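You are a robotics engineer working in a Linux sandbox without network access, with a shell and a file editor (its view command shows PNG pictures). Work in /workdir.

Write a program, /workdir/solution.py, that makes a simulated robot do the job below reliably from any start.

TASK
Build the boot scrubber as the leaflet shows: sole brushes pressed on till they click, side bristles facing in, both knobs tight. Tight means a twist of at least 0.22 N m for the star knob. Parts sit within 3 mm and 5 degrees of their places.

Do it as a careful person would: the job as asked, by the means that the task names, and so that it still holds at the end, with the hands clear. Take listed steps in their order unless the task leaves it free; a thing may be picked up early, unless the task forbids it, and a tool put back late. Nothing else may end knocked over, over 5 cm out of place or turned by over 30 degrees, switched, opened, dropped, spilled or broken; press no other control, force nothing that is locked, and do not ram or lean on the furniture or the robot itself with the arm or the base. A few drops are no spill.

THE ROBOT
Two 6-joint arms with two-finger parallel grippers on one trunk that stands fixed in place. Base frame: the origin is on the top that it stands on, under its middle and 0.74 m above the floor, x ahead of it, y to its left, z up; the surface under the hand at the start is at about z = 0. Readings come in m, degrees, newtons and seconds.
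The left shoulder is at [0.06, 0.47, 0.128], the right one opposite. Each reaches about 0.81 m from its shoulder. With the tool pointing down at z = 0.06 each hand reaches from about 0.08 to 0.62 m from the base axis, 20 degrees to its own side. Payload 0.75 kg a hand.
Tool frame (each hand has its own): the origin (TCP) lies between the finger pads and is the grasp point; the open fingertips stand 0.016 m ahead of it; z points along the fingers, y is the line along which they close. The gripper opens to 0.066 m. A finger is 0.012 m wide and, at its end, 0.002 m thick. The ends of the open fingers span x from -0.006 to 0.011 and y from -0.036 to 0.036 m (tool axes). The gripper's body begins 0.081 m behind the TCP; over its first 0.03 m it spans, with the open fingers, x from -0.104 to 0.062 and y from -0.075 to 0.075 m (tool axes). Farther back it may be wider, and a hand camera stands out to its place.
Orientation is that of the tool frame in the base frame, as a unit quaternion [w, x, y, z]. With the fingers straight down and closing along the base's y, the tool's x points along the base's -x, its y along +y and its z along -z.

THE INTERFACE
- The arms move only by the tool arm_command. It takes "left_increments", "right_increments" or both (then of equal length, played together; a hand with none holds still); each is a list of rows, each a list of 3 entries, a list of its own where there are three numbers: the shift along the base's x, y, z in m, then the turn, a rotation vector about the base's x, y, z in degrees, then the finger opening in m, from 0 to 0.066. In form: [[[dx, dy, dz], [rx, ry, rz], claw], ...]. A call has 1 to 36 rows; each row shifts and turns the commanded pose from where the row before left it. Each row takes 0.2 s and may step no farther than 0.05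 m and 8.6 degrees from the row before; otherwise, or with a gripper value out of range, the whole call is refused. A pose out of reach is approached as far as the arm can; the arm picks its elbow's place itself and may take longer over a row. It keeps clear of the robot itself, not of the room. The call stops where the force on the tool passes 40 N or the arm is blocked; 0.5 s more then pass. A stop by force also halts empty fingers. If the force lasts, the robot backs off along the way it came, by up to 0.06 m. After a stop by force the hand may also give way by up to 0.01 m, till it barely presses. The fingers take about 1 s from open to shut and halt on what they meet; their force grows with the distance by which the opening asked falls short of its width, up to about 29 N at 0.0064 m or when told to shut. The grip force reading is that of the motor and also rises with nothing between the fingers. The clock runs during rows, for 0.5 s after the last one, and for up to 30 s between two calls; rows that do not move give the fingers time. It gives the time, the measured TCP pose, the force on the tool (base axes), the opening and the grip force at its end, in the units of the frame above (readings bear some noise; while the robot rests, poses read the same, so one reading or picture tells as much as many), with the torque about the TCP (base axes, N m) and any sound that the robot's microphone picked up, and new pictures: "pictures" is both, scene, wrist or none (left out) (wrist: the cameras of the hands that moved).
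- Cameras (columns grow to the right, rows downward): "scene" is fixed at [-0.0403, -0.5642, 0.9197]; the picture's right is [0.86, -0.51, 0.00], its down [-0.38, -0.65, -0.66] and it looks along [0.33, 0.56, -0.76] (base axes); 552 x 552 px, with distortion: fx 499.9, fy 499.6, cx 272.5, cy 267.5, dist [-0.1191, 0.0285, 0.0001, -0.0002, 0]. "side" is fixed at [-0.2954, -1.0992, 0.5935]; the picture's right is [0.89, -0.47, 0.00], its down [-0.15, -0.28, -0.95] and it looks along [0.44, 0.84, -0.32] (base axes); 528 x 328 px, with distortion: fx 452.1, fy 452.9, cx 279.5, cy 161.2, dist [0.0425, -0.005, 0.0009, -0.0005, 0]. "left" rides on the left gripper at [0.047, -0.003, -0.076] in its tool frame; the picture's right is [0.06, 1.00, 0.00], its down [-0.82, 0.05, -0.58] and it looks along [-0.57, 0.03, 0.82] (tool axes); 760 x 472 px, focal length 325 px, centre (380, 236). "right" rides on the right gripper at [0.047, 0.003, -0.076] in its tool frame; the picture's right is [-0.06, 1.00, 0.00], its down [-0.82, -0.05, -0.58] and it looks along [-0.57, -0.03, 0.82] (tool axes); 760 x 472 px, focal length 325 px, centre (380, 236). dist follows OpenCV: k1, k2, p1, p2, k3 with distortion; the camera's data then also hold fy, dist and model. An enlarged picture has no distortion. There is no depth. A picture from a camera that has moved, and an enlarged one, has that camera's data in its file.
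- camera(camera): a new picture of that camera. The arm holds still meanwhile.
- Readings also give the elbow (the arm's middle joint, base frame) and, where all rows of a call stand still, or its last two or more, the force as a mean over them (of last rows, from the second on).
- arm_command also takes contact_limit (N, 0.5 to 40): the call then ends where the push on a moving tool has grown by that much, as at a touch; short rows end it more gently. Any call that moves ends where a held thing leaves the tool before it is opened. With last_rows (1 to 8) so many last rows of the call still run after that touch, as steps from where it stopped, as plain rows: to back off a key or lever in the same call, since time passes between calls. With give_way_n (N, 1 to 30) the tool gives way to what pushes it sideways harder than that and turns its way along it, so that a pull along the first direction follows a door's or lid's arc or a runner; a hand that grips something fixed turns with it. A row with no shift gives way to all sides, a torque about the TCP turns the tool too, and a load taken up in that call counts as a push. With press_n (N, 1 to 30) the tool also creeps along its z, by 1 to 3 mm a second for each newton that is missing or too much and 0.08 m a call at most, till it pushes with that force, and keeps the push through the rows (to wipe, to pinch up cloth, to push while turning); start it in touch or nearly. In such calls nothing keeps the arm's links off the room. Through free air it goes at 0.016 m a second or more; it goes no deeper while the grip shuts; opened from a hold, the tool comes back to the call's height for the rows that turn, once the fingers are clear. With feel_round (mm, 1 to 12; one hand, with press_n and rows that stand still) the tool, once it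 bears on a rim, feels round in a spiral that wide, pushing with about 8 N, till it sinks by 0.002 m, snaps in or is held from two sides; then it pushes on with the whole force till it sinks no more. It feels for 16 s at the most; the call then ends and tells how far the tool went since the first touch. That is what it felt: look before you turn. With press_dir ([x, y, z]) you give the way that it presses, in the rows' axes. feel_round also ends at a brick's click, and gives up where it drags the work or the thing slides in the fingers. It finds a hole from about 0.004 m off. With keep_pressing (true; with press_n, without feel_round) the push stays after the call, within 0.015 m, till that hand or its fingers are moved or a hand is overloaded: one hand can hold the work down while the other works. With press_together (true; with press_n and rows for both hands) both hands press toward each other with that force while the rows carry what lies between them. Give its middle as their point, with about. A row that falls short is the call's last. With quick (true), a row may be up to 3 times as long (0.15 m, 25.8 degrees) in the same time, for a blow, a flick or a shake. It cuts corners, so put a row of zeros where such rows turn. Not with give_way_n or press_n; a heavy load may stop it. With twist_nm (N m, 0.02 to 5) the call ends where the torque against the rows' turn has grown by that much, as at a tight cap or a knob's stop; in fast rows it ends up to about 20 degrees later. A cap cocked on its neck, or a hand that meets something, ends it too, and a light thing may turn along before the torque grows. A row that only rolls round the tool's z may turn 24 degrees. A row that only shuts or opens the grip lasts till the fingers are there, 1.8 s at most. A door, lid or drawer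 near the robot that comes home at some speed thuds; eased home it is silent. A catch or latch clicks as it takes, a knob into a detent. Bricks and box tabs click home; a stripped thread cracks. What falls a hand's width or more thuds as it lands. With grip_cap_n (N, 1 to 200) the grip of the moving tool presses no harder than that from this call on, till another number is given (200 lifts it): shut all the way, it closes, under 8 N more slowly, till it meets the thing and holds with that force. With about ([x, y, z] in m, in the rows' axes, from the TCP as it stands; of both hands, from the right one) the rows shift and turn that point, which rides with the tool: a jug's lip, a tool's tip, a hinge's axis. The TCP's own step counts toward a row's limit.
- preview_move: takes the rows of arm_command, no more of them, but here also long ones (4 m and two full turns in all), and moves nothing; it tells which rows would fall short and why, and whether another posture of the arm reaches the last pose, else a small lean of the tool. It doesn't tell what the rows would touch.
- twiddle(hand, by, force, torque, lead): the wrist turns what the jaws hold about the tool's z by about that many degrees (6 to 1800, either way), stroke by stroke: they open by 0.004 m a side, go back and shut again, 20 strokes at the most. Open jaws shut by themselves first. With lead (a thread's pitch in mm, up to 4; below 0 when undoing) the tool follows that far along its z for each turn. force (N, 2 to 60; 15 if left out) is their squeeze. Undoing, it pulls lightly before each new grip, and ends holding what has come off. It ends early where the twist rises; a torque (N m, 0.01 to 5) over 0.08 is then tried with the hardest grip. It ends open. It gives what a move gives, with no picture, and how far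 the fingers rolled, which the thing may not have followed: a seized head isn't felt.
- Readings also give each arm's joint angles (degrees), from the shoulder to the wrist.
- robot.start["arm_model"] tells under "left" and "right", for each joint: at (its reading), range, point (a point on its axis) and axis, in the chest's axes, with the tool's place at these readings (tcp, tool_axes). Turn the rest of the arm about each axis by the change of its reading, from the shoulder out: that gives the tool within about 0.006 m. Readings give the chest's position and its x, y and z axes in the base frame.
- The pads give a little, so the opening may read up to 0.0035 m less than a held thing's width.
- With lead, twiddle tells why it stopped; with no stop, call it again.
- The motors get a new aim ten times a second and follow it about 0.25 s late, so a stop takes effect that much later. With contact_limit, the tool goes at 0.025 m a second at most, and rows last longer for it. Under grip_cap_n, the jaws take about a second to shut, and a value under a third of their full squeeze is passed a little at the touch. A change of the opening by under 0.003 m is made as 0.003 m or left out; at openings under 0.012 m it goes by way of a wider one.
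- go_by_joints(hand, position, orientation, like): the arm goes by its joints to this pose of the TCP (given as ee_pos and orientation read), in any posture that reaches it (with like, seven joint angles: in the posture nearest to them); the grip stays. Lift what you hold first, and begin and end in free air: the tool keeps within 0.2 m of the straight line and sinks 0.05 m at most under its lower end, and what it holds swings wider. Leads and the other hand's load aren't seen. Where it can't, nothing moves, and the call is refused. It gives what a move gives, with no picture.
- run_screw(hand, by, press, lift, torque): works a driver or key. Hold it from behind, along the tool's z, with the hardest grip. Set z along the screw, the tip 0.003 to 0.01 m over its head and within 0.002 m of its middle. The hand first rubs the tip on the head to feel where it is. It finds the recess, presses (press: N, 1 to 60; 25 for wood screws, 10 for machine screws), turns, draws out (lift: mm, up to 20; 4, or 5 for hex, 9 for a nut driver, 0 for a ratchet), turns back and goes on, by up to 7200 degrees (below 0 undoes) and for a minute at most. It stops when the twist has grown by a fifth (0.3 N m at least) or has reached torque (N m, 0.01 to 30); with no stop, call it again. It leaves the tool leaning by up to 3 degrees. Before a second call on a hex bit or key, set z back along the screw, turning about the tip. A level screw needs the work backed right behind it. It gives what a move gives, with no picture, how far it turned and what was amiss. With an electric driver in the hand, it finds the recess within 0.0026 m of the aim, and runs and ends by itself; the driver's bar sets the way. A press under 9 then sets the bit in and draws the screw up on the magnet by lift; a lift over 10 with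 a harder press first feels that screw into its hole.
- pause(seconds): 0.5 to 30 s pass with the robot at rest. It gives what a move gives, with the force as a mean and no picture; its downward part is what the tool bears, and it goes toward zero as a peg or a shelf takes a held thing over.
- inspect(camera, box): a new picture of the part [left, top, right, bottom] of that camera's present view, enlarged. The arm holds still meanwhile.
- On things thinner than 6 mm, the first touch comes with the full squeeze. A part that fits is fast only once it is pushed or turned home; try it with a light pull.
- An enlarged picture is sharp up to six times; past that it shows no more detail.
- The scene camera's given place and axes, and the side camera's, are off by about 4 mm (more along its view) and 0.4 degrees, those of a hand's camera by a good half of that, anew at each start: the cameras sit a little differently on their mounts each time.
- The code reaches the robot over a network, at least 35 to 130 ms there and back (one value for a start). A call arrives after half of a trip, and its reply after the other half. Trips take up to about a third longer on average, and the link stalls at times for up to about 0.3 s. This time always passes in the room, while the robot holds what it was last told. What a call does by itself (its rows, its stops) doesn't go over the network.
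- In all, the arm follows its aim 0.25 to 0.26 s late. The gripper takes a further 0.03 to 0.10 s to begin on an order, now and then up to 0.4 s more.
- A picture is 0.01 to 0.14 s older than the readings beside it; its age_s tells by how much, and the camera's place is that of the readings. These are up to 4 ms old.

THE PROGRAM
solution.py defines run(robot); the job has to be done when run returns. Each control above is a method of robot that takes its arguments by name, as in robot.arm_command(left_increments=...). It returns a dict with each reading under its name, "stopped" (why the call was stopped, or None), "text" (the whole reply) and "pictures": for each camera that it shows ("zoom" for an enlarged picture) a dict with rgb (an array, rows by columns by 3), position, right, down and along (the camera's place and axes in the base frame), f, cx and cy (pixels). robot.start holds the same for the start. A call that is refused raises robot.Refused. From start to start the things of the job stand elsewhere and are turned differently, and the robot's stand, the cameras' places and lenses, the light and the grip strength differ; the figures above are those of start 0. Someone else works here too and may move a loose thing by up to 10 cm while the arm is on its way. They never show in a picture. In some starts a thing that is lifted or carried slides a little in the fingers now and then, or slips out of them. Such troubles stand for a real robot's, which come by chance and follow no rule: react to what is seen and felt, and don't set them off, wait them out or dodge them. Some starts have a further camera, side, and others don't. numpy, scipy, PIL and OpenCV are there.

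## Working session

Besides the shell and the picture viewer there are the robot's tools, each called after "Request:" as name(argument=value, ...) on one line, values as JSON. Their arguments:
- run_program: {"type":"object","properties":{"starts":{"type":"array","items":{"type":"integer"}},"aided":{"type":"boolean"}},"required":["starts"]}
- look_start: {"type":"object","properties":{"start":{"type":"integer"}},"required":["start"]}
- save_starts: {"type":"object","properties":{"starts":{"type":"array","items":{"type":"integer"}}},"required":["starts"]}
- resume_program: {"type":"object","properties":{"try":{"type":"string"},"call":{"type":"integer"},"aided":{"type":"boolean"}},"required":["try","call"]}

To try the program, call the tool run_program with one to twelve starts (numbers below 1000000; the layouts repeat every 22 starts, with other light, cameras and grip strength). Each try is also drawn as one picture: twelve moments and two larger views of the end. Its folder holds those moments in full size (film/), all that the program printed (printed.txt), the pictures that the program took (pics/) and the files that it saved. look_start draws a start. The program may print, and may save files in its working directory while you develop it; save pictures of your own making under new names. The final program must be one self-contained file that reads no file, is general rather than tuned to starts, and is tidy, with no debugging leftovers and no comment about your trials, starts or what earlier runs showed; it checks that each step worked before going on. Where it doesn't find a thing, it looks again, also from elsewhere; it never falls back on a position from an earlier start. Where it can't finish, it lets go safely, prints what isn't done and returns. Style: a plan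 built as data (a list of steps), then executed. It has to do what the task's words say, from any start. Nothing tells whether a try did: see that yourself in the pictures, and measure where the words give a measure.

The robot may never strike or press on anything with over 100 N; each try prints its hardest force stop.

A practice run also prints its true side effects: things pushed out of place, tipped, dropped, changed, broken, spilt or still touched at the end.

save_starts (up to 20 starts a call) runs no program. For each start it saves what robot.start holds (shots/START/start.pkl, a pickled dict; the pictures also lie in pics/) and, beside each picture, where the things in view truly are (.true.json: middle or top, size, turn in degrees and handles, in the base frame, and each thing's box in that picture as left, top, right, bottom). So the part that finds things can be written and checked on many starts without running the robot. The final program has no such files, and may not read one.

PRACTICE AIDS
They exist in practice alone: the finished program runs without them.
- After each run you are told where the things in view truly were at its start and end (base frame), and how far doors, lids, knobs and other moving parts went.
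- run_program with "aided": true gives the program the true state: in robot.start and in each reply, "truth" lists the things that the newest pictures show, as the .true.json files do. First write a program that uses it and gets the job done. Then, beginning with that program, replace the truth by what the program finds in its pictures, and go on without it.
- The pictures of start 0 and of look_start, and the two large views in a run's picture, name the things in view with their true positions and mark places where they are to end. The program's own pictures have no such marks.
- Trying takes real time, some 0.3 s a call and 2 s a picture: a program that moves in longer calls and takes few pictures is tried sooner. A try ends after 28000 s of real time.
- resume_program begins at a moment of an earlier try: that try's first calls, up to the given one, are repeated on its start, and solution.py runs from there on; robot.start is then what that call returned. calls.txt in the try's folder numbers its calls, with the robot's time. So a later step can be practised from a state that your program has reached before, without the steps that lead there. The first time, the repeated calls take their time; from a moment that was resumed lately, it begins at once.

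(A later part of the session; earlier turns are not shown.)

```bash
cd /workdir && cat src/g_work.py
```

```text
# ---------------------------------------------------------------- picking up and setting down

LIFT, CELL, STEEPEST = 0.06, 0.005, -0.45
IN_HAND_DOUBT = (4, 0.5, 1), (0.5, 4, 0.5)


class Move:
    """An arm, a grip (the tool's pose in the thing's axes), the openings for taking and letting go, and where the thing goes."""

    def __init__(self, arm, grip_pose, width, taking, leaving, target):
        self.arm, self.grip, self.width, self.taking, self.leaving, self.target = arm, grip_pose, width, taking, leaving, target


def raised(place, height):
    return pose(height * Z) @ place


class Handler(Bench):
    """Finds, picks up, turns and sets down the loose parts."""

    def stance(self, arm, tool, thing, rise):
        """The cost of working at this pose of the tool, with room to back off and to rise; None if out of reach."""
        if tool[2, 2] > STEEPEST:
            return None
        postures = []
        for place in (tool, tool @ thing.kind.back_off, raised(tool, rise)):
            postures.append(arm.reach(place))
            if postures[-1] is None or np.abs(postures[-1] - postures[0]).max() > 45:
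                return None
        return 2 * max(arm.strain(q) for q in postures) + abs(postures[0][3]) / 60

    def leeway(self, arm, tool, thing, openings, rise):
        """The first of these openings that is clear of all else at this pose, and a cost for a close shave; None if none is."""
        away, gaps = (tool @ thing.kind.back_off, raised(tool, rise)), []
        if any(self.clearance(arm, arm.reach(place), openings[-1], (thing,)) < 0.006 for place in away):
            return None
        for k, opening in enumerate(openings):
            gaps.append((min(0.008, self.clearance(arm, arm.reach(tool), opening, (thing,))) - k * MM, k))
            if gaps[-1][0] >= 0.004:
                break
        gap, k = max(gaps)
        if gap + k * MM < 0.0015 or not all(arm.allows(place, openings[k]) for place in (tool, *away)):
            return None
        return openings[k], (0.008 - gap) / 0.003

    def plan(self, thing, place, grips, targets, rise, accept=lambda target: True, lift=LIFT):
        """The cheapest move of a thing from a pose to one of the (target, cost) pairs; None if there is none."""
        picks = [(grips[index][2] + at_pick, arm, index) for arm in self.arms.values() for index in range(len(grips))
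                 for at_pick in [self.stance(arm, place @ grips[index][0], thing, lift)] if at_pick is not None]
        accepted = functools.cache(lambda k: accept(targets[k][0]))
        best, limit, least = None, np.inf, min(extra for _, extra in targets)
        for at_pick, arm, index in sorted(picks, key=lambda option: option[0]):
            grip_pose, width, _ = grips[index]
            openings = [min(WIDE, width + spare) for spare in (0.022, 0.015, 0.009)]
            taking = at_pick + least < limit and self.leeway(arm, place @ grip_pose, thing, openings, lift)
            if not taking:
                continue
            posture = arm.reach(place @ grip_pose)
            options = [(at_pick + taking[1] + extra + at_target + np.abs(arm.reach(target @ grip_pose) - posture).max() / 200, k)
                       for k, (target, extra) in enumerate(targets)
                       for at_target in [self.stance(arm, target @ grip_pose, thing, rise)] if at_target is not None]
            for cost, k in sorted(options):
                target = targets[k][0]
                leaving = cost < limit and self.leeway(arm, target @ grip_pose, thing, [width + 0.011, width + 0.007], rise)
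                if leaving and cost + leaving[1] < limit + 0.5 and accepted(k):
                    best, limit = Move(arm, grip_pose, width, taking[0], leaving[0], target), cost + leaving[1] - 0.5
        if rise == 0.04 or sys._getframe(1).f_code.co_name != "leads_on": note("plan", thing.kind.name, len(picks), *([round(limit, 1), best.arm.side, fmt(best.grip), fmt(best.target), best.taking, best.leaving] if best else []))  #D
        return best

    def levels(self):
        """The flat tops that things can stand on: the pose of each, its half sizes and its paint."""
        levels = [(np.eye(4), (1, 1), STEEL), (self.frame.place @ at(z=PLATE_TOP), (0.127, 0.102), GREEN)]
        if self.board.place is not None:
            levels.append((self.board.place @ at(z=BOARD_TOP), (0.082, 0.117), WOOD))
        if len(self.soles()) == 3:
            levels.append((self.frame.place @ at(0, ROW_Y, PLATE_TOP + SOLE_TOP), (0.064, 0.072), None))
        return levels

    def ground(self, thing):
        """Measures a thing anew as standing on the level under it, if it was seen within a few mm of that or below."""
        kind, corners = thing.kind, carry(thing.place, thing.kind.shape.corners)
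        heights = np.sort(corners[:, 2])
        footing = (corners[corners[:, 2] < heights[0] + 0.003] + thing.middle) / 2
        level = max(place[2, 3] for place, half, _ in self.levels() if (np.abs(carry(inv(place), footing)[:, :2]) < half).all(1).any())
        flat = heights[3] - heights[0] < 0.003
        if heights[0] < (level + 0.0045 if flat else 0):
            guess = raised(thing.place, level - heights[:4].mean() if flat else -heights[0])
            thing.place = Fit(kind.shape, guess, thing.views, kind.doubt(guess, 0.2), self.shapes((thing,)), (5, 2.5, 1.2)).place
        note("ground", level, heights[:4] * 1000, thing.place)  #D

    def level_places(self, thing, views):
        """For each level that things can be set on: its height, and maps of where it is and of the room above it."""
        cells = grid(*WORK_AREA, CELL)
        size = len(np.unique(cells[:, 1])), len(np.unique(cells[:, 0]))
        shapes = self.shapes((thing,)) + self.room[1:] + [arm.body()[0] for arm in self.arms.values()]
        for place, half, paint in self.levels():
            height = place[2, 3]
            points = cells + height * Z
            ground, right, seen = (np.abs(carry(inv(place), points)[:, :2]) < half).all(1), 0, 0
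            for view in views if paint is not None else ():
                eye, pixels = view.camera[:3, 3], view.project(points)
                shown = view.shows(pixels) & (cast(self.shapes(), eye, points + 0.003 * Z - eye)[0] > 1)
                right, seen = right + shown * pick(view.paints[paint], pixels), seen + shown
            free = np.pad(np.ones(np.subtract(size, 2), np.uint8), 1)
            for corners in (carry(where, solid.corners) for shape, where in shapes for solid in shape.solids):
                if corners[:, 2].max() > height + 0.004 and corners[:, 2].min() < height + 0.07:
                    cv2.fillConvexPoly(free, cv2.convexHull(np.int32(((corners - cells[0])[:, :2] / CELL).round())), 0)
            ground = cv2.medianBlur(np.float32(ground & (right >= 0.5 * seen)).reshape(size), 3)
            yield height, ground, cv2.distanceTransform(free, cv2.DIST_L2, 5) * CELL

    def free_places(self, thing, rests, levels):
        """Poses in which a thing could be set down, each with a cost, the cheapest first."""
        spots, found = grid(*WORK_AREA, 3 * CELL), []
        for (height, ground, room), yaw in itertools.product(levels, range(0, 360, 15)):
            for rest in rests:
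                place = turn(Z, yaw) @ rest
                low, high = (extreme(carry(rest, thing.kind.shape.corners), axis=0) for extreme in (np.min, np.max))
                outline = np.array([(x, y, 0) for x in np.linspace(low[0], high[0], 5) for y in np.linspace(low[1], high[1], 9)])
                middle = outline.mean(0)
                whole, core = (((spots - spots[0])[:, None] + carry(turn(Z, yaw), middle + (outline - middle) * scale))[..., :2] / CELL
                               for scale in (1, 0.8))
                gaps = pick(room, whole, cv2.BORDER_CONSTANT).min(1)
                good = np.flatnonzero((pick(ground, core, cv2.BORDER_CONSTANT).min(1) > 0.5) & (gaps > 0.009))
                costs = 0.03 / gaps[good] + np.linalg.norm(spots[good] - thing.middle, axis=1) + self.chance.random(len(good))
                found += [(pose(spots[i] + height * Z) @ place, cost) for i, cost in zip(good, costs)]
        return sorted(found, key=lambda option: option[1])

    def plan_stage(self, thing, goals, rise):
        """A move that sets a thing down where, and in a way that, it is nearer to being fitted; None if there is none."""
        kind, levels = thing.kind, list(self.level_places(thing, thing.views + self.last_overview))

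        def leads_on(target):
            place = kind.settled(target)
            if any(place[2, :3] @ (rest @ twin)[2, :3] > 0.99 for rest in kind.stages[0] for twin in kind.twins):
                return self.plan(thing, place, kind.fitting, goals, rise) is not None
            return self.plan(thing, place, kind.grips, [(place, 0)], 0) is not None

        as_it_lies = [kind.lying(pose(rotation=thing.place[:3, :3]))]
        for stage, grips in [*((stage, kind.grips) for stage in kind.stages), (as_it_lies, kind.grips + kind.leaning)]:
            grips = [g for g in grips if any(self.stance(arm, thing.place @ g[0], thing, LIFT) is not None for arm in self.arms.values())]
            steepness = [min([(rest @ g[0])[2, 2] for g in grips], default=0) for rest in stage]
            rests = [stage[k] for k in np.argsort(steepness) if steepness[k] < STEEPEST]
            for start in range(0, len(rests), 3):
                places = self.free_places(thing, rests[start:start + 3], levels)
                note("stage", len(rests), len(places))  #D
                for count in (150, 600):
                    batch = places[:count // 3] + places[count // 3::len(places) // count + 1]
                    move = batch and self.plan(thing, thing.place, grips, batch, 0.04, leads_on)
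                    if move:
                        return move
        return None

    def set_down(self, move):
        arm, (thing, hold) = move.arm, move.arm.load
        tool = move.target @ inv(hold)
        self.travel(arm, arm.reach(raised(tool, 0.04)))
        self.check_grip(move)
        arm.close_in(tool, -Z, (20, 9))
        for height in (2, -2, -5):
            arm.close_in(tool, -Z, (height,), free=False)
            note("set", height, e6(arm.tool, tool), arm.force)  #D
            if offset(arm.tool, tool)[2] > (height + 2.5) * MM:
                break
        arm.relax()
        self.let_go(move)
        thing.place = thing.kind.settled(thing.place)

    def nearest_arm(self, thing):
        return min(self.arms.values(), key=lambda arm: np.linalg.norm(thing.middle - arm.linkage.shoulder) - 0.05 * (arm is self.left))

    def look_round(self, thing, arm, elevation=62):
        """Views of a thing from two opposite sides."""
        if thing.kind is KNOB:
            distance, across = 0.2, heading(thing.middle - arm.linkage.shoulder) + 90
        else:
            distance, across = 0.27, heading(thing.place[:3, 0 if thing.kind is BAR else 1]) + 90
        across += self.chance.uniform(-40, 40) * (self.setbacks > 0)
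        return self.look(arm, thing.middle, distance, (across, across + 180), elevation)

    def on_frame(self, thing):
        return (np.abs(carry(inv(self.frame.place), thing.middle)[:2]) < FRAME.shape.box[1][:2]).all()

    def still_perched(self, thing):
        """Whether a thing that was left on the frame or on another part is still there; measures it anew if so."""
        shape, others = thing.kind.shape, self.shapes((thing,))
        if not self.on_frame(thing) or (thing.kind is not BAR and carry(thing.place, shape.corners)[:, 2].min() < 0.015):
            return False
        fit = Fit(shape, sharpen(shape, thing.place, thing.views, 0.008), thing.views, (5, 5), others)
        note("perched", fit.quality, fit.place)  #D
        thing.place = fit.place
        return fit.quality > 0.4 and agreement(shape, fit.place, thing.views, thing.kind.paint, others)[0] > 0.6

    def examine(self, thing):
        """Looks closely at a thing, and all round if it isn't where it was."""
        for attempt in range(3):
            if thing.place is None:
                self.take_stock(self.overview() + (self.tour() if attempt else []))
            if thing.place is not None:
                middle, thing.views = thing.middle, self.look_round(thing, self.nearest_arm(thing))
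                area = [(v - 0.05, v + 0.05) for v in middle[:2]]
                found = thing.views and (thing.laid and self.still_perched(thing) or self.seek(thing, thing.views, area))
                snap(thing.kind.name[:5], thing.views, [(thing.kind.shape, thing.place)] if found else [], middle)  #D
                if found:
                    return self.ground(thing)
                thing.place, thing.laid = None, False
        raise Setback(f"the {thing.kind.name} wasn't found")

    def grasp(self, thing, move):
        """Checks from just above that the thing is still there, and grips it."""
        arm, kind = move.arm, thing.kind
        self.make_room(arm)
        self.travel(arm, arm.reach(thing.place @ move.grip @ kind.back_off), WIDE)
        views = [self.hand_view(arm)] + [view.seen_from(view.camera, (1.5, 0.3)) for view in thing.views]
        fit = Fit(kind.shape, thing.place, views, kind.doubt(thing.place, 0.3), self.shapes((thing,)), (6, 3, 1.5))
        note("pre", fit.place, fit.qualities, e6(fit.place, thing.place))  #D
        snap("pre", views[:1], [(kind.shape, fit.place)])  #D
        if fit.qualities[0] < 0.3:
            thing.place = None
            raise Setback(f"the {kind.name} has moved")
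        thing.place, tool = fit.place, fit.place @ move.grip
        arm.claw = move.taking
        arm.close_in(tool, tool[:3, 2], kind.back_off[2, 3] / MM * np.array([-0.73, -0.53]))
        arm.close_in(tool, tool[:3, 2], (0,), free=False, contact_limit=20)
        miss = offset(inv(tool) @ arm.tool, np.eye(4))
        note("at grip", miss * 1000, arm.force)  #D
        if np.linalg.norm(miss[:3]) > 0.006:
            raise Setback(f"the fingers didn't get round the {kind.name}")
        arm.fingers(0)
        note("shut", arm.opening, move.width, arm.force, e6(arm.tool, tool))  #D
        return inv(move.grip @ shift(miss[0], 0, miss[2]))

    def take(self, thing, move):
        arm = move.arm
        arm.load = thing, self.grasp(thing, move)
        self.last_move, move.source, thing.laid = move, thing.place, False
        self.check_grip(move)
        arm.go(raised(arm.tool, LIFT), 0.012)
        thing.place = None
        note("lifted", arm.opening, arm.force)  #D
        self.check_grip(move)

    @staticmethod
    def check_grip(move):
        if not max(0.0008, move.width - 0.009) < move.arm.opening < move.width + 0.005:
            raise Setback("the part isn't held as it should be")

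    @staticmethod
    def let_go(move):
        arm, (thing, hold) = move.arm, move.arm.load
        thing.place, thing.laid, arm.load = arm.tool @ hold, True, None
        arm.fingers(move.leaving)
        note("let go", thing.place, arm.force, arm.clicks)  #D
        arm.go(arm.tool @ thing.kind.back_off, 0.01)

    def check_frame(self):
        """Makes sure by the scene camera where the frame is, and with it what is fitted to it."""
        view = self.scene_view(carry(self.frame.place, FRAME.shape.corners))
        fit = Fit(FRAME.shape, self.frame.place, [view], ((5, 5, 0.1), (0.05, 0.05, 2)), self.shapes((self.frame,)))
        note("frame", fit.quality, e6(fit.place, self.frame.place))  #D
        if fit.quality > 0.4:
            self.frame.place = fit.place
        else:
            was = self.frame.place
            if not self.seek(self.frame, self.overview()):
                self.frame.place = was
                raise Setback("the frame wasn't found")
        for thing in self.parts:
            if thing.fitted:
                thing.place = self.frame.place @ thing.seat

    def measure(self, thing, guess, views, doubt, axes, more=()):
        """Fits the frame and a part near it to views by a hand and one by the scene camera, all as the first view has them.

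        more: further views of the frame alone, from nearly the same posture as the first.
        """
        shape, others = thing.kind.shape, self.shapes((self.frame, thing))
        views = [*views, self.scene_view(np.vstack([carry(self.frame.place, FRAME.shape.corners), carry(guess, shape.corners)]))]
        bare = [view.without([(shape, guess)], 6).seen_from(view.camera, (2, 0.2) if k else (0.01, 0.001)) for k, view in enumerate(views)]
        frame = Fit(FRAME.shape, self.frame.place, bare + [view.seen_from(view.camera, (0.3, 0.05)) for view in more],
                    ((3, 3, 1), (0.3, 0.3, 1)), others, (6, 3, 1.5))
        views = [view.seen_from(frame.cameras[k], (0.3, 0.01) if k else (0.5, 0.05)) for k, view in enumerate(views)]
        part = Fit(shape, guess, views, doubt, others + [(FRAME.shape, frame.place)], axes=axes)
        note("measure", frame.qualities, e6(frame.place, self.frame.place), part.qualities, e6(inv(axes) @ part.place, inv(axes) @ guess))  #D
        snap("hover", [v.seen_from(c) for v, c in zip(views, part.cameras)], [(shape, part.place), (FRAME.shape, frame.place)])  #D
        if frame.quality < 0.3:
            raise Setback("the frame has moved")
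        return frame, part

    def line_up(self, move, seat, rise):
        """Holds the part over its seat, measures it and the frame there, and gives the tool's pose that seats it."""
        arm, (thing, hold) = move.arm, move.arm.load
        self.check_frame()
        hover, more = raised(self.frame.place @ seat, rise) @ inv(hold), []
        higher = first(q for height in (0.07, 0.04) for q in [arm.reach(raised(hover, height))]
                       if q is not None and self.clearance(arm, q, arm.opening, load=arm.load) > 0.012)
        if higher is not None:
            self.travel(arm, higher)
            more = [self.hand_view(arm).without([(thing.kind.shape, arm.tool @ hold)], 6)]
        self.travel(arm, arm.reach(hover))
        self.check_grip(move)
        frame, part = self.measure(thing, arm.tool @ hold, [self.hand_view(arm)], IN_HAND_DOUBT, arm.tool, more)
        arm.load = thing, inv(arm.tool) @ part.place
        return frame.place @ seat @ inv(arm.load[1])
```

```bash
cd /workdir && cat src/f_bench.py src/c_parts.py
```

```text
# ---------------------------------------------------------------- what stands where

CALIBRATION_VIEWS = {
    "left": [(0, 78, 0.30), (80, 80, 0.27), (140, 82, 0.27), (-10, 50, 0.30), (-90, 75, 0.28), (-150, 80, 0.27), (-40, 85, 0.25)],
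    "right": [(0, 60, 0.30), (-40, 55, 0.30), (30, 55, 0.30), (-10, 35, 0.33), (60, 60, 0.30), (10, 42, 0.28)]}
TOUR = [("left", (0.24, 0.42)), ("left", (0.48, 0.42)), ("left", (0.42, 0.10)), ("right", (0.20, -0.16)), ("right", (0.40, -0.14))]
HUBS = {"left": shift(0.32, 0.36, 0.28) @ DOWN, "right": shift(0.28, -0.50, 0.32) @ DOWN}
PARKED = {"left": HUBS["left"], "right": shift(0.10, -0.90, 0.27) @ turn(Z, -85) @ DOWN}


class Thing:
    def __init__(self, kind):
        self.kind, self.place, self.seat, self.views, self.tries, self.laid = kind, None, None, [], 0, False

    @property
    def fitted(self):
        return self.seat is not None

    @property
    def middle(self):
        return carry(self.place, self.kind.shape.middle)


def first(options):
    return next((option for option in options if option is not None), None)


def zoom_box(picture, camera, points):
    """The part of a camera's picture that holds these points."""
    matrix = np.array([[picture["f"], 0, picture["cx"]], [0, picture["f"], picture["cy"]], [0, 0, 1]], float)
    local = carry(inv(camera), points)
    local[:, :2] = np.clip(local[:, :2] / np.maximum(local[:, 2:], 0.01), -1.2, 1.2)
    local[:, 2] = 1
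    pixels = cv2.projectPoints(local, np.zeros(3), np.zeros(3), matrix, np.array(picture.get("dist", [0] * 5), float))[0][:, 0]
    size = np.array(picture["rgb"].shape[1::-1])
    half = np.minimum(size * max(1 / 6, (np.ptp(pixels, axis=0) / size).max()), size) / 2
    middle = np.clip((pixels.min(0) + pixels.max(0)) / 2, half, size - half)
    return [int(v) for v in (*(middle - half), *(middle + half))]


def around(point, radius):
    return point + radius * np.vstack([np.eye(3), -np.eye(3)])


class Bench:
    """Keeps track of the things on the table by looking, and moves the arms clear of them."""

    def __init__(self, robot):
        self.robot = robot
        self.arms = {side: Arm(robot, side) for side in ("left", "right")}
        self.left, self.right = self.arms.values()
        self.scene = robot.start["pictures"]["scene"]
        self.scene_camera, self.scene_white = camera_pose(self.scene), table_colour(self.scene)
        self.last_overview, self.chance, self.setbacks = [], np.random.default_rng(0), 0
        self.room = [(shape, np.eye(4)) for shape in (TABLE, WALL_AND_POLE, NEXT_WORKPLACE)]
        self.frame, self.board, self.holder = Thing(FRAME), Thing(BOARD), Thing(HOLDER)
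        self.parts = [Thing(kind) for kind in (YELLOW_SOLE, SIDE_BRUSH, SIDE_BRUSH, BLACK_SOLE, BLACK_SOLE, KNOB, KNOB, BAR)]

    def standing(self, but=()):
        return [thing for thing in (self.frame, self.board, self.holder, *self.parts) if thing.place is not None and thing not in but]

    def soles(self):
        return [part for part in self.parts if part.fitted and part.kind in (YELLOW_SOLE, BLACK_SOLE)]

    def shapes(self, but=()):
        return [(thing.kind.shape, thing.place) for thing in self.standing(but)]

    # ---- pictures

    def masked(self, view, margin):
        return view.without(self.left.body() + self.right.body() + self.room[2:], margin)

    def scene_view(self, points):
        box = zoom_box(self.scene, camera_pose(self.scene), points)
        picture = self.robot.inspect(camera="scene", box=box)["pictures"]["zoom"]
        camera = self.scene_camera @ inv(camera_pose(self.scene)) @ camera_pose(picture)
        return self.masked(View(picture, camera, self.scene_white, (0.3, 0.03)), 5)

    def overview(self):
        """The work area in two halves, from the scene camera."""
        xs, (low, high) = WORK_AREA
        self.last_overview = [self.scene_view(np.array([(x, y, 0.03) for x in xs for y in ys])) for ys in ((0.15, high), (low, 0.22))]
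        return self.last_overview

    def hand_view(self, arm, points=None):
        camera = arm.tool @ arm.lens @ arm.mount
        if points is None:
            picture = self.robot.camera(camera=arm.side)["pictures"][arm.side]
        else:
            picture = self.robot.inspect(camera=arm.side, box=zoom_box(arm.optics, camera, points))["pictures"]["zoom"]
        margin = int((4 if arm.sightings else 14) * picture["f"] / arm.optics["f"])
        return self.masked(View(picture, camera, arm.white, (0.5, 0.12)), margin)

    def viewpoint(self, arm, target, azimuth, elevation, distance, spin=0):
        """Joint angles from which the hand's camera sees the target above the fingertips; None if there are none."""
        sight = (turn(Z, azimuth) @ turn(Y, elevation))[:3, 0]
        tool = turn(sight, spin) @ turn(Z, azimuth) @ turn(Y, elevation + 16 - 90) @ DOWN
        tool[:3, 3] = target - distance * sight - tool[:3, :3] @ arm.lens[:3, 3]
        return arm.reach(tool)

    def try_travel(self, arm, q):
        """Takes the open hand to a posture if it is safe there and on the way."""
        arm.get_in_step()
        way = self.route(arm, q, WIDE, 12) if q is not None and self.clearance(arm, q, WIDE) > 0.02 else None
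        if way:
            arm.claw = WIDE
            arm.run(way)
        return bool(way)

    def look(self, arm, target, distance, azimuths, elevation=62):
        """Views of a point from the hand's camera, as nearly in these directions as the arm can."""
        views, azimuths = [], list(azimuths)
        self.make_room(arm)
        while azimuths:
            options = [(q, azimuth, 2 * abs(aside) + 5 * abs(higher) + 1000 * farther + 40 * arm.strain(q))
                       for azimuth in azimuths for aside in (0, -25, 25, -55, 55) for higher in (0, 12, -12, 24)
                       for farther in (0, 0.06) for spin in range(0, 360, 45) if elevation + higher <= 90
                       for q in [self.viewpoint(arm, target, azimuth + aside, elevation + higher, distance + farther, spin)]
                       if q is not None]
            options.sort(key=lambda option: option[2] + np.abs(option[0] - arm.joints).max() / 2)
            reached = first(azimuth for q, azimuth, _ in options[:150] if self.try_travel(arm, q))
            if reached is None:
                break
            azimuths.remove(reached)
            views.append(self.hand_view(arm))
        return views

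    def tour(self):
        views = []
        for side, (x, y) in TOUR:
            arm, point = self.arms[side], np.array([x, y, 0.02])
            views += self.look(arm, point, 0.3, [heading(point - arm.linkage.shoulder)], 72)
        self.park(self.right)
        return views

    # ---- finding things

    @staticmethod
    def resting_fits(kind, views, fresh, others, area, tries):
        """Fits of a thing lying as it does by itself, each with how far it is from doing so, in mm and degrees."""
        step = max(kind.shape.radius / 10, 0.005)
        spots, level = grid(*area, step), kind.rests[0][0] @ pose(kind.key) @ at(z=4)
        signs = [pick(v.paints[kind.paint] * (1 - v.blind), v.project(spots + level[:3, 3]), cv2.BORDER_CONSTANT) for v in fresh]
        spots = spots[np.max(signs, axis=0) > 0.6]
        for rest, period in kind.rests if len(spots) else ():
            poses = [turn(Z, yaw) @ at(z=4 if kind.fitting else 0) @ rest for yaw in range(0, period, 12)]
            scores = cover(kind.shape, poses, spots, fresh, kind.halo)
            for _ in range(tries):
                k, i = np.unravel_index(scores.argmax(), scores.shape)
                if scores[k, i] <= 0:
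                    break
                guess = sharpen(kind.shape, pose(spots[i]) @ poses[k], fresh, step, kind.halo)
                reaches = (25, 10, 5, 2.5) if kind is BOARD else (10, 5, 2.5, 1.2)
                fit = Fit(kind.shape, guess, views, kind.doubt(guess), others, reaches, guess @ inv(rest))
                afloat = max(0, abs(carry(fit.place, kind.shape.corners)[:, 2].min() / MM - 4) - 7)
                yield fit, afloat + max(0, np.degrees(np.arccos(min(1, fit.place[2, :3] @ rest[2, :3]))) - 7)
                alike = np.abs((np.arange(len(poses)) - k) * 12 % period - period / 2) > period / 2 - 40
                scores[np.ix_(alike, np.linalg.norm(spots - spots[i], axis=1) < 0.04)] = 0

    def tumbled_fits(self, kind, views, others, area):
        """Fits of a thing lying any way up, and perhaps on other things."""
        for guess in Surplus(kind.shape, kind.paint, views, others + self.room[:2]).search(area, self.chance):
            fit = Fit(kind.shape, guess, views, (6, 6), others, (6, 3, 1.5))
            fit = Fit(kind.shape, fit.place, views, (6, 6), others)
            if fit.quality > 0.55 and carry(fit.place, kind.shape.corners)[:, 2].min() > -0.008:
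                yield fit, 3

    def hunt(self, kind, views, area, but=(), tries=3):
        """The likeliest pose of a thing of this kind within the area, other than those known; None if there is none."""
        known = [thing for thing in self.standing(but)
                 if kind.paint in (thing.kind.paint, WOOD) or {kind.paint, thing.kind.paint} == {BLACK, PLASTIC}]
        fresh = [view.without([(thing.kind.shape, thing.place) for thing in known], 2) for view in views]
        others, found = self.shapes(but), []
        fits = list(self.resting_fits(kind, views, fresh, others, area, tries))
        if self.setbacks and kind.fitting:
            fits += self.tumbled_fits(kind, views, others, area)
        for fit, afloat in fits:
            share, seen = agreement(kind.shape, fit.place, fresh, kind.paint, others)
            hole, hole_seen = agreement(kind.shape, fit.place, fresh, HOLE, others)
            shown = cover(kind.shape, [fit.place], np.zeros((1, 3)), fresh)[0, 0] / kind.shape.radius ** 2 / max(seen, 1)
            merit = 2.5 * fit.quality + share + min(seen, 1) + shown / 2 + (hole - 0.5) * min(hole_seen, 1) / 2 - afloat / 15
            note("  cand", kind.name, fit.place, fit.quality, share, seen, shown, hole, hole_seen, afloat, merit)  #D
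            if fit.quality > 0.35 and share > 0.65 and seen > 0.4:
                found.append((merit, fit.place))
        return max(found, key=lambda f: f[0])[1] if found else None

    def seek(self, thing, views, area=WORK_AREA):
        """Looks for a thing in these views and notes where it is."""
        place = None
        if thing.kind is BAR and not thing.fitted:
            both = self.hunt(HELD_BAR, views, area, (thing, self.holder), 6)
            if both is not None:
                self.holder.place, place = both, both @ at(z=8)
        thing.place = self.hunt(thing.kind, views, area, (thing,)) if place is None and thing.kind is not BAR else place
        note("seek", thing.kind.name, thing.place)  #D
        return thing.place is not None

    def take_stock(self, views):
        """Forgets the loose parts that aren't where they were, and looks for all that are missing."""
        for thing in self.parts:
            if thing.place is not None and not thing.fitted:
                shown = self.holder if thing.kind is BAR and self.holder.place is not None else thing
                share, seen = agreement(shown.kind.shape, shown.place, views, shown.kind.paint, self.shapes((thing, shown)))
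                if seen > 0.3 and share < 0.6:
                    thing.place = None
        for thing in (*self.parts[:-1], self.board, self.parts[-1]):
            if thing.place is None:
                self.seek(thing, views, (WORK_AREA[0], (self.frame.place[1, 3] + 0.1, WORK_AREA[1][1])) if thing is self.board else WORK_AREA)

    def find_leaflet(self):
        """Finds the leaflet by its coloured print, to keep clear of it and not to take its pictures for things."""
        del self.room[3:]
        spots, slope = grid(*LEAFLET_AREA, 0.002), turn(Y, -60)
        view = self.scene_view(np.vstack([carry(slope, LEAFLET.corners) + spot for spot in spots[[0, -1]]]))
        scores = cover(LEAFLET_PRINT, [slope], spots, [view])[0]
        self.room.append((LEAFLET, pose(spots[scores.argmax()]) @ slope))
        note("leaflet", self.room[-1][1], scores.max() * 1e6)  #D

    def sight_frame(self, arm):
        """Takes the frame in the hand's camera as one more sighting for the calibration."""
        view, guess = self.hand_view(arm), self.frame.place
        view.slack = (0.01, 0.001)
        for step in (0.012,) if arm.sightings else (0.03, 0.012):
            guess = sharpen(FRAME.shape, guess, [view], step)
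        fit = Fit(FRAME.shape, guess, [view], (20, 5), reaches=(20, 10, 5, 2.5))
        note("sight", arm.side, fit.quality, offset(fit.place, self.frame.place) * 1000)  #D
        if fit.quality > 0.5:
            weight = np.linalg.cholesky(np.linalg.inv(fit.covariance + np.diag(spread(0.4, 0.15) ** 2))).T
            arm.sightings.append((arm.q, arm.reading @ arm.lens, inv(view.camera) @ fit.place, weight))
            self.frame.place = calibrate(list(self.arms.values()), self.frame.place)

    def get_bearings(self):
        """Finds the frame, calibrates both arms and the scene camera on it, and finds the parts."""
        self.park(self.right)
        self.find_leaflet()
        if not self.seek(self.frame, self.overview()) and not self.seek(self.frame, self.tour()):
            raise Setback("the frame wasn't found")
        found = self.frame.place
        for arm in self.arms.values():
            arm.sightings = []
        for arm in (self.right, self.left):
            middle = self.frame.place[:3, 3]
            for azimuth, elevation, distance in CALIBRATION_VIEWS[arm.side]:
                if self.try_travel(arm, self.viewpoint(arm, middle, heading(middle - arm.linkage.shoulder) + azimuth, elevation, distance)):
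                    self.sight_frame(arm)
            if len(arm.sightings) < 3:
                raise Setback(f"the {arm.side} hand's camera didn't show the frame")
            arm.measure_play()
            self.park(arm)
        view = self.scene_view(carry(self.frame.place, FRAME.shape.corners))
        still = Fit(FRAME.shape, found, [view], FRAME.doubt(found))
        note("still", still.quality, e6(still.place, found))  #D
        if still.quality < 0.3 or apart(still.place, found)[0] > 0.008:
            raise Setback("the frame has moved")
        view.slack = (0.01, 0.001)
        seen = Fit(FRAME.shape, sharpen(FRAME.shape, self.frame.place, [view], 0.012), [view], (10, 0.6))
        fit = Fit(FRAME.shape, self.frame.place, [view.seen_from(self.frame.place @ inv(seen.place) @ view.camera, (6, 0.4))],
                  (0.01, 0.001), reaches=(2.5, 1.2))
        note("scene", seen.quality, fit.quality, offset(fit.cameras[0], view.camera) * 1000)  #D
        if fit.quality > 0.4:
            self.scene_camera = fit.cameras[0] @ inv(view.camera) @ self.scene_camera
        self.find_leaflet()
        self.take_stock(self.tour() + self.overview())

    # ---- moving about

    def clearance(self, arm, q, opening, but=(), load=None):
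        """The least gap between the arm in this posture, with its load, and all else."""
        body = arm.body(q, opening)
        if load is not None:
            body.append((load[0].kind.shape, body[3][1] @ load[1]))
            but = (*but, load[0])
        links, rest = (np.vstack([carry(place, shape.probes) for shape, place in part]) for part in (body[1:3], body[3:]))
        other = self.right if arm is self.left else self.left
        points = np.vstack([links, rest])
        return min([shape.gap(place, points) for shape, place in self.room + self.shapes(but) + other.body()] +
                   [BASE_BERTH.gap(body[0][1], rest), UPPER_LINK.gap(body[1][1], rest)])

    def route(self, arm, q, opening, effort):
        """A way to a posture that keeps clear of everything, found within so many tries; None if none is."""
        start, hub = arm.joints, arm.reach(HUBS[arm.side])

        def gap(posture):
            return self.clearance(arm, posture, max(opening, arm.opening), load=arm.load)

        ends = [(arm.linkage.tool(posture), gap(posture) - MM) for posture in (start, q)]

        def safe(posture):
            tool = arm.linkage.tool(posture)
            return gap(posture) > min(0.015, *(least + 0.1 * apart(tool, end)[0] for end, least in ends))

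        @functools.cache
        def clear(i, j):
            way = [stops[i], *arm.sweep(stops[i], stops[j])]
            postures = [posture for a, b in itertools.pairwise(way) for posture in ((a + b) / 2, b)]
            return all(safe(posture) for posture in self.chance.permutation(postures))

        def drawn_back(tool):
            inward = unit((arm.linkage.shoulder - tool[:3, 3]) * (1, 1, 0))
            return [arm.reach(pose(up * Z + back * inward) @ tool) for up in (0.03, 0.07, 0.12) for back in (0, 0.06, 0.14)]

        stops = [start, q]
        if clear(0, 1):
            return arm.sweep(start, q)
        blends = self.chance.dirichlet((0.6, 0.6, 0.6), effort) @ [start, q, hub] + self.chance.normal(0, 10, (effort, 6))
        spare = [hub, *drawn_back(ends[0][0]), *drawn_back(ends[1][0]), *np.clip(blends, EASY_LOW, EASY_HIGH)]
        stops += [posture for posture in spare if posture is not None and safe(posture)]
        lengths = np.abs(np.array(stops)[:, None] - stops) @ (1, 1, 1, 0.5, 0.5, 0.2) + 20
        for _ in range(effort):
            path, after = [0], dijkstra(lengths, indices=1, return_predecessors=True)[1]
            while path[-1] not in (1, -9999):
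                path.append(after[path[-1]])
            if path[-1] != 1:
                break
            blocked = first(leg for leg in itertools.pairwise(path) if not clear(*leg))
            if blocked is None:
                note("route", len(path), _)  #D
                return [posture for i, j in itertools.pairwise(path) for posture in arm.sweep(stops[i], stops[j])]
            lengths[blocked] = lengths[blocked[::-1]] = np.inf
        return None

    def travel(self, arm, q, opening=None):
        arm.get_in_step()
        opening = arm.claw if opening is None else opening
        way = None if q is None else self.route(arm, q, opening, 20) or self.route(arm, q, opening, 120)
        if way is None:
            note("noway", arm.side, arm.joints, q); keep(self, q=q)  #D
            raise Setback("there is no clear way")
        arm.claw = opening
        arm.run(way)

    def park(self, arm):
        if apart(arm.tool, PARKED[arm.side])[0] > 0.03:
            self.travel(arm, arm.reach(PARKED[arm.side]))

    def make_room(self, arm):
        self.park(self.right if arm is self.left else self.left)


# ---------------------------------------------------------------- the kit, in mm

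PLATE_TOP, PIN_TOP, POST_TOP, PEDESTAL_TOP, STUD_TOP = 8.0, 20.0, 42.5, 60.0, 122.2
ROW_Y, PIN_GAP, STUD_X, SLOT_Y = 18.0, 50.0, 100.0, -88.0
SOLE_TOP, SIDE_HALF, KNOB_TOP, BAR_TOP, BOARD_TOP = 45.0, 25.0, 29.0, 60.0, 8.0
DOWN = turn(Y, 180)


def at(x=0.0, y=0.0, z=0.0):
    return shift(x * MM, y * MM, z * MM)


def frame_shape():
    solids = [block((-129.7, 129.7), (-104.8, 104.8), (2.5, PLATE_TOP), GREEN)]
    for s in (-1, 1):
        solids += [block((s * 89.7, s * 111.4), (ROW_Y - 29.7, ROW_Y + 29.7), (PLATE_TOP, PEDESTAL_TOP), GREEN),
                   block((s * 111.4, s * 116.3), (ROW_Y - 29.7, ROW_Y + 29.7), (PLATE_TOP, 76.5), GREEN),
                   block((s * 80.3, s * 97.7), (SLOT_Y - 8.8, SLOT_Y - 3.15), (PLATE_TOP, POST_TOP), GREEN),
                   block((s * 80.3, s * 97.7), (SLOT_Y + 3.15, SLOT_Y + 8.8), (PLATE_TOP, POST_TOP), GREEN),
                   block((s * 91.2, s * 97.7), (SLOT_Y - 3.15, SLOT_Y + 3.15), (PLATE_TOP, POST_TOP), GREEN),
                   rod(s * STUD_X, ROW_Y, 4, (PEDESTAL_TOP, STUD_TOP - 1.5), STEEL),
                   rod(s * STUD_X, ROW_Y, 4, (STUD_TOP - 1.5, STUD_TOP), STEEL, taper=0.7)]
        solids += [rod(x, ROW_Y + s * PIN_GAP, 3.6, (PIN_TOP - 2, PIN_TOP), STEEL, taper=0.7, ragged=0.4)
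                   for x in (-PIN_GAP, 0, PIN_GAP)]
    return Shape(solids)


def sole_shape(paint):
    """The back lies on z = 0, the bristles point up, y runs along it."""
    return Shape([block((-17, 17), (-75, 75), (0, 18), WOOD),
                  block((-13.5, 13.5), (-71.5, 71.5), (18, SOLE_TOP), paint, top=((-14.7, 14.7), (-72, 72)), ragged=0.8)])


def side_shape():
    """The hole runs along z, the bristles point along x."""
    return Shape([block((-11, 11), (-75, 75), (-SIDE_HALF, SIDE_HALF), WOOD),
                  block((11, 42), (-72.3, 72.3), (-21.7, 21.7), BLUE, ragged=0.8),
                  rod(0, 0, 4.5, (-SIDE_HALF - 0.3, SIDE_HALF + 0.3), HOLE)])


def knob_shape():
    """The hub stands on z = 0, a lobe points along x."""
    lobe = np.array([(12.8, -7.4), (19.7, -2.1), (19.7, 2.1), (12.8, 7.4)])
    lobes = [lobe @ turn(Z, 60 * k)[:2, :2].T for k in range(6)]
    star = [Solid(outline, outline, (17, KNOB_TOP - 0.5), PLASTIC) for outline in [[lobe[0] for lobe in lobes], *lobes]]
    return Shape([rod(0, 0, 10.5, (0, 17), PLASTIC), *star, rod(0, 0, 4.2, (-0.4, 0), HOLE)], 1.5)


def bar_solids(z):
    return [block((-90, 90), (-2.4, 2.4), (z, z + BAR_TOP - 0.3), GLOSS),
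            block((-90, 90), (-2.4, 2.4), (z + BAR_TOP - 0.3, z + BAR_TOP), SHINE)]


def grip(centre, closing, approach, depth):
    """The tool's pose with its pads on either side of a point, its fingertips that far past the point."""
    y, z = np.array(closing, float), np.array(approach, float)
    return pose(np.array(centre) * MM, np.c_[np.cross(y, z), y, z]) @ at(z=depth - 16)


def grips_across(centre, closing, approach, width, depth, offsets, pitches, cost=0.0):
    """Grips along a long thing, both ways round; each is (tool pose, width, cost)."""
    along = np.cross(closing, approach)
    return [(grip(centre + along * aside, np.multiply(closing, flip), turn(closing, pitch)[:3, :3] @ approach, depth),
             width * MM, cost + abs(aside) / 20 + abs(pitch) / 15)
            for aside in offsets for pitch in pitches for flip in (1, -1)]


def leaning_grips(centre, closing, approach, width):
    """Grips across a long thing with the hand leaning to one side, the fingertips level with the centre on average."""
    slants = [(turn(np.cross(closing, approach), lean)[:3, :3], 3 + abs(lean) / 10) for lean in (-20, 20, -30, 30)]
    return [g for slant, cost in slants
            for g in grips_across(centre, slant @ closing, slant @ approach, width + 3, 0, (0, -15, 15), (0, -15, 15), cost)]


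def knob_grips(azimuths, pitches, height, depth, width, cost):
    """Grips with the fingers closing level, in these directions, and the hand slanting to either side."""
    return [(grip((0, 0, height), way, turn(way, s * pitch)[:3, :3] @ -Z, depth), width * MM, cost)
            for azimuth in azimuths for way in [turn(Z, azimuth)[:3, 0]] for pitch in pitches for s in ((-1, 1) if pitch else (1,))]


class Kind:
    """What a sort of thing looks like, how it can lie, and how it can be held.

    rests: the ways it lies by itself, each with the turn about the upright after which it looks the same.
    twins: the turns that leave it as it is.
    fitting: the grips that suit fitting it; turning: other grips; leaning: grips that get it away from a wall.
    stages: the ways to set it down that lead on to fitting it, the best first.
    """

    def __init__(self, name, shape, paint, key, rests, twins=(), fitting=(), turning=(), stages=(), leaning=(), halo=0.025, back_off=50):
        self.name, self.shape, self.paint, self.halo = name, shape, paint, halo
        self.key, self.back_off = np.array(key) * MM, at(z=-back_off)
        self.rests = [(self.lying(rotation), period) for rotation, period in rests]
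        self.twins, self.fitting, self.grips = [np.eye(4), *twins], list(fitting), [*fitting, *turning]
        self.stages, self.leaning = [[self.lying(rotation) for rotation in stage] for stage in stages], list(leaning)

    def doubt(self, place, height=4.0):
        """How far it may be from a pose at rest, in mm and degrees, along the axes that it has in that rest."""
        if not self.fitting:
            return (8, 8, 1), (0.5, 0.5, 6)
        bristles_up = self.key[2] > 0.03 and place[2, 2] > 0.9
        return (6, 6, height), (height / 4, 0.1, 6) if bristles_up else (height, height, 6)

    def settled(self, place):
        """The pose that it tips into when let go at this one."""
        up = max((rest[2, :3] @ twin[:3, :3] for rest, _ in self.rests for twin in self.twins), key=lambda up: up @ place[2, :3])
        corners = carry(place, self.shape.corners)
        pivot, axis = corners[corners[:, 2].argmin()], np.cross(place[:3, :3] @ up, Z)
        return pose(pivot) @ turn(unit(axis), np.degrees(np.arcsin(np.linalg.norm(axis)))) @ pose(-pivot) @ place

    def lying(self, rotation):
        """The pose in which it rests on z = 0 with its key point over the origin."""
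        x, y, _ = carry(rotation, self.key)
        return shift(-x, -y, -carry(rotation, self.shape.corners)[:, 2].min()) @ rotation


def sole_kind(name, paint):
    offsets, pitches = (0, -12, 12, -24, 24, -36, 36), (0, -12, 12, -24, 24)
    turning = [g for s in (-1, 1) for g in grips_across((s * 9, 0, 22.5), Z, -s * X, 45, 7, offsets[:5], pitches)]
    return Kind(name, sole_shape(paint), paint, (0, 0, 32), [(np.eye(4), 180), (turn(Y, 92), 360)], [turn(Z, 180)],
                grips_across((0, 0, SOLE_TOP - 11), X, -Z, 32, 11, offsets, pitches), turning,
                [[np.eye(4)], [turn(Y, 32), turn(Y, -32)]],
                leaning_grips((0, 0, 22), X, -Z, 34) + [g for s in (-1, 1) for g in leaning_grips((0, 0, 22.5), Z, s * X, 45)])


FRAME = Kind("frame", frame_shape(), GREEN, (0, 0, 0), [(np.eye(4), 360)], halo=None)
YELLOW_SOLE, BLACK_SOLE = sole_kind("yellow sole brush", YELLOW), sole_kind("black sole brush", BLACK)
SIDE_BRUSH = Kind(
    "side brush", side_shape(), BLUE, (27, 0, 0), [(np.eye(4), 360), (turn(Y, -90), 180)], [turn(X, 180)],
    [g for s in (-1, 1) for g in grips_across((16, 0, s * 13), X, -s * Z, 54, 11, (0, -15, 15), (0, -12, 12, -24, 24, -34, 34))],
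    grips_across((31, 0, 0), Z, -X, 45, 11, (0, -15, 15), (0, -12, 12, -24, 24)),
    [[np.eye(4), turn(X, 180)], [turn(Y, -28), turn(Y, -28) @ turn(X, 180)]],
    leaning_grips((14, 0, 0), Z, -X, 50) + [g for s in (-1, 1) for g in leaning_grips((16, 0, s * 5), X, -s * Z, 54)])
VALLEYS, LOBES, SLANTS = np.arange(30, 360, 60), np.arange(0, 360, 60), (25, 35, 45, 55)
KNOB = Kind(
    "star knob", knob_shape(), PLASTIC, (0, 0, 20), [(np.eye(4), 60), (turn(X, 180), 60), (turn(X, 66), 360)],
    [turn(Z, lobe) for lobe in LOBES[1:]], knob_grips(VALLEYS, (0,), 23, 9, 36, 0),
    [*knob_grips(VALLEYS, SLANTS, 23, 7, 36, 0.5), *knob_grips(LOBES, SLANTS, 23, 7, 40, 1),
     *knob_grips([*VALLEYS, *LOBES], (125, 135), 1.5, 5, 21, 1)],
    [[np.eye(4)], [turn(X, 80) @ turn(Z, 30 * k) for k in range(12)]],
    knob_grips([*(VALLEYS + 10), *(VALLEYS - 10), *(LOBES + 10), *(LOBES - 10)], SLANTS, 23, 5, 38, 2), back_off=36)
BAR = Kind("mud bar", Shape(bar_solids(0)), SHINE, (0, 0, 30), [(turn(X, 90), 180)], [turn(Z, 180)],
           grips_across((0, 0, BAR_TOP - 14), Y, -Z, 5, 14, (0, -15, 15), (0, -12, 12, -24, 24, -34, 34)))
HOLDER = Kind("bar holder", Shape([block((-70, 70), (s * 2.8, s * 18), (0, 22), WOOD) for s in (-1, 1)]), WOOD, (0, 10, 22),
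              [(np.eye(4), 360)])
HELD_BAR = Kind("mud bar in its holder", Shape(HOLDER.shape.solids + bar_solids(8)),
                WOOD, (0, 10, 22), [(np.eye(4), 360)])
BOARD = Kind("board", Shape([block((-85, 85), (-120, 120), (0, BOARD_TOP), WOOD)]), WOOD, (0, 0, 0), [(np.eye(4), 180)], halo=0.2)
```

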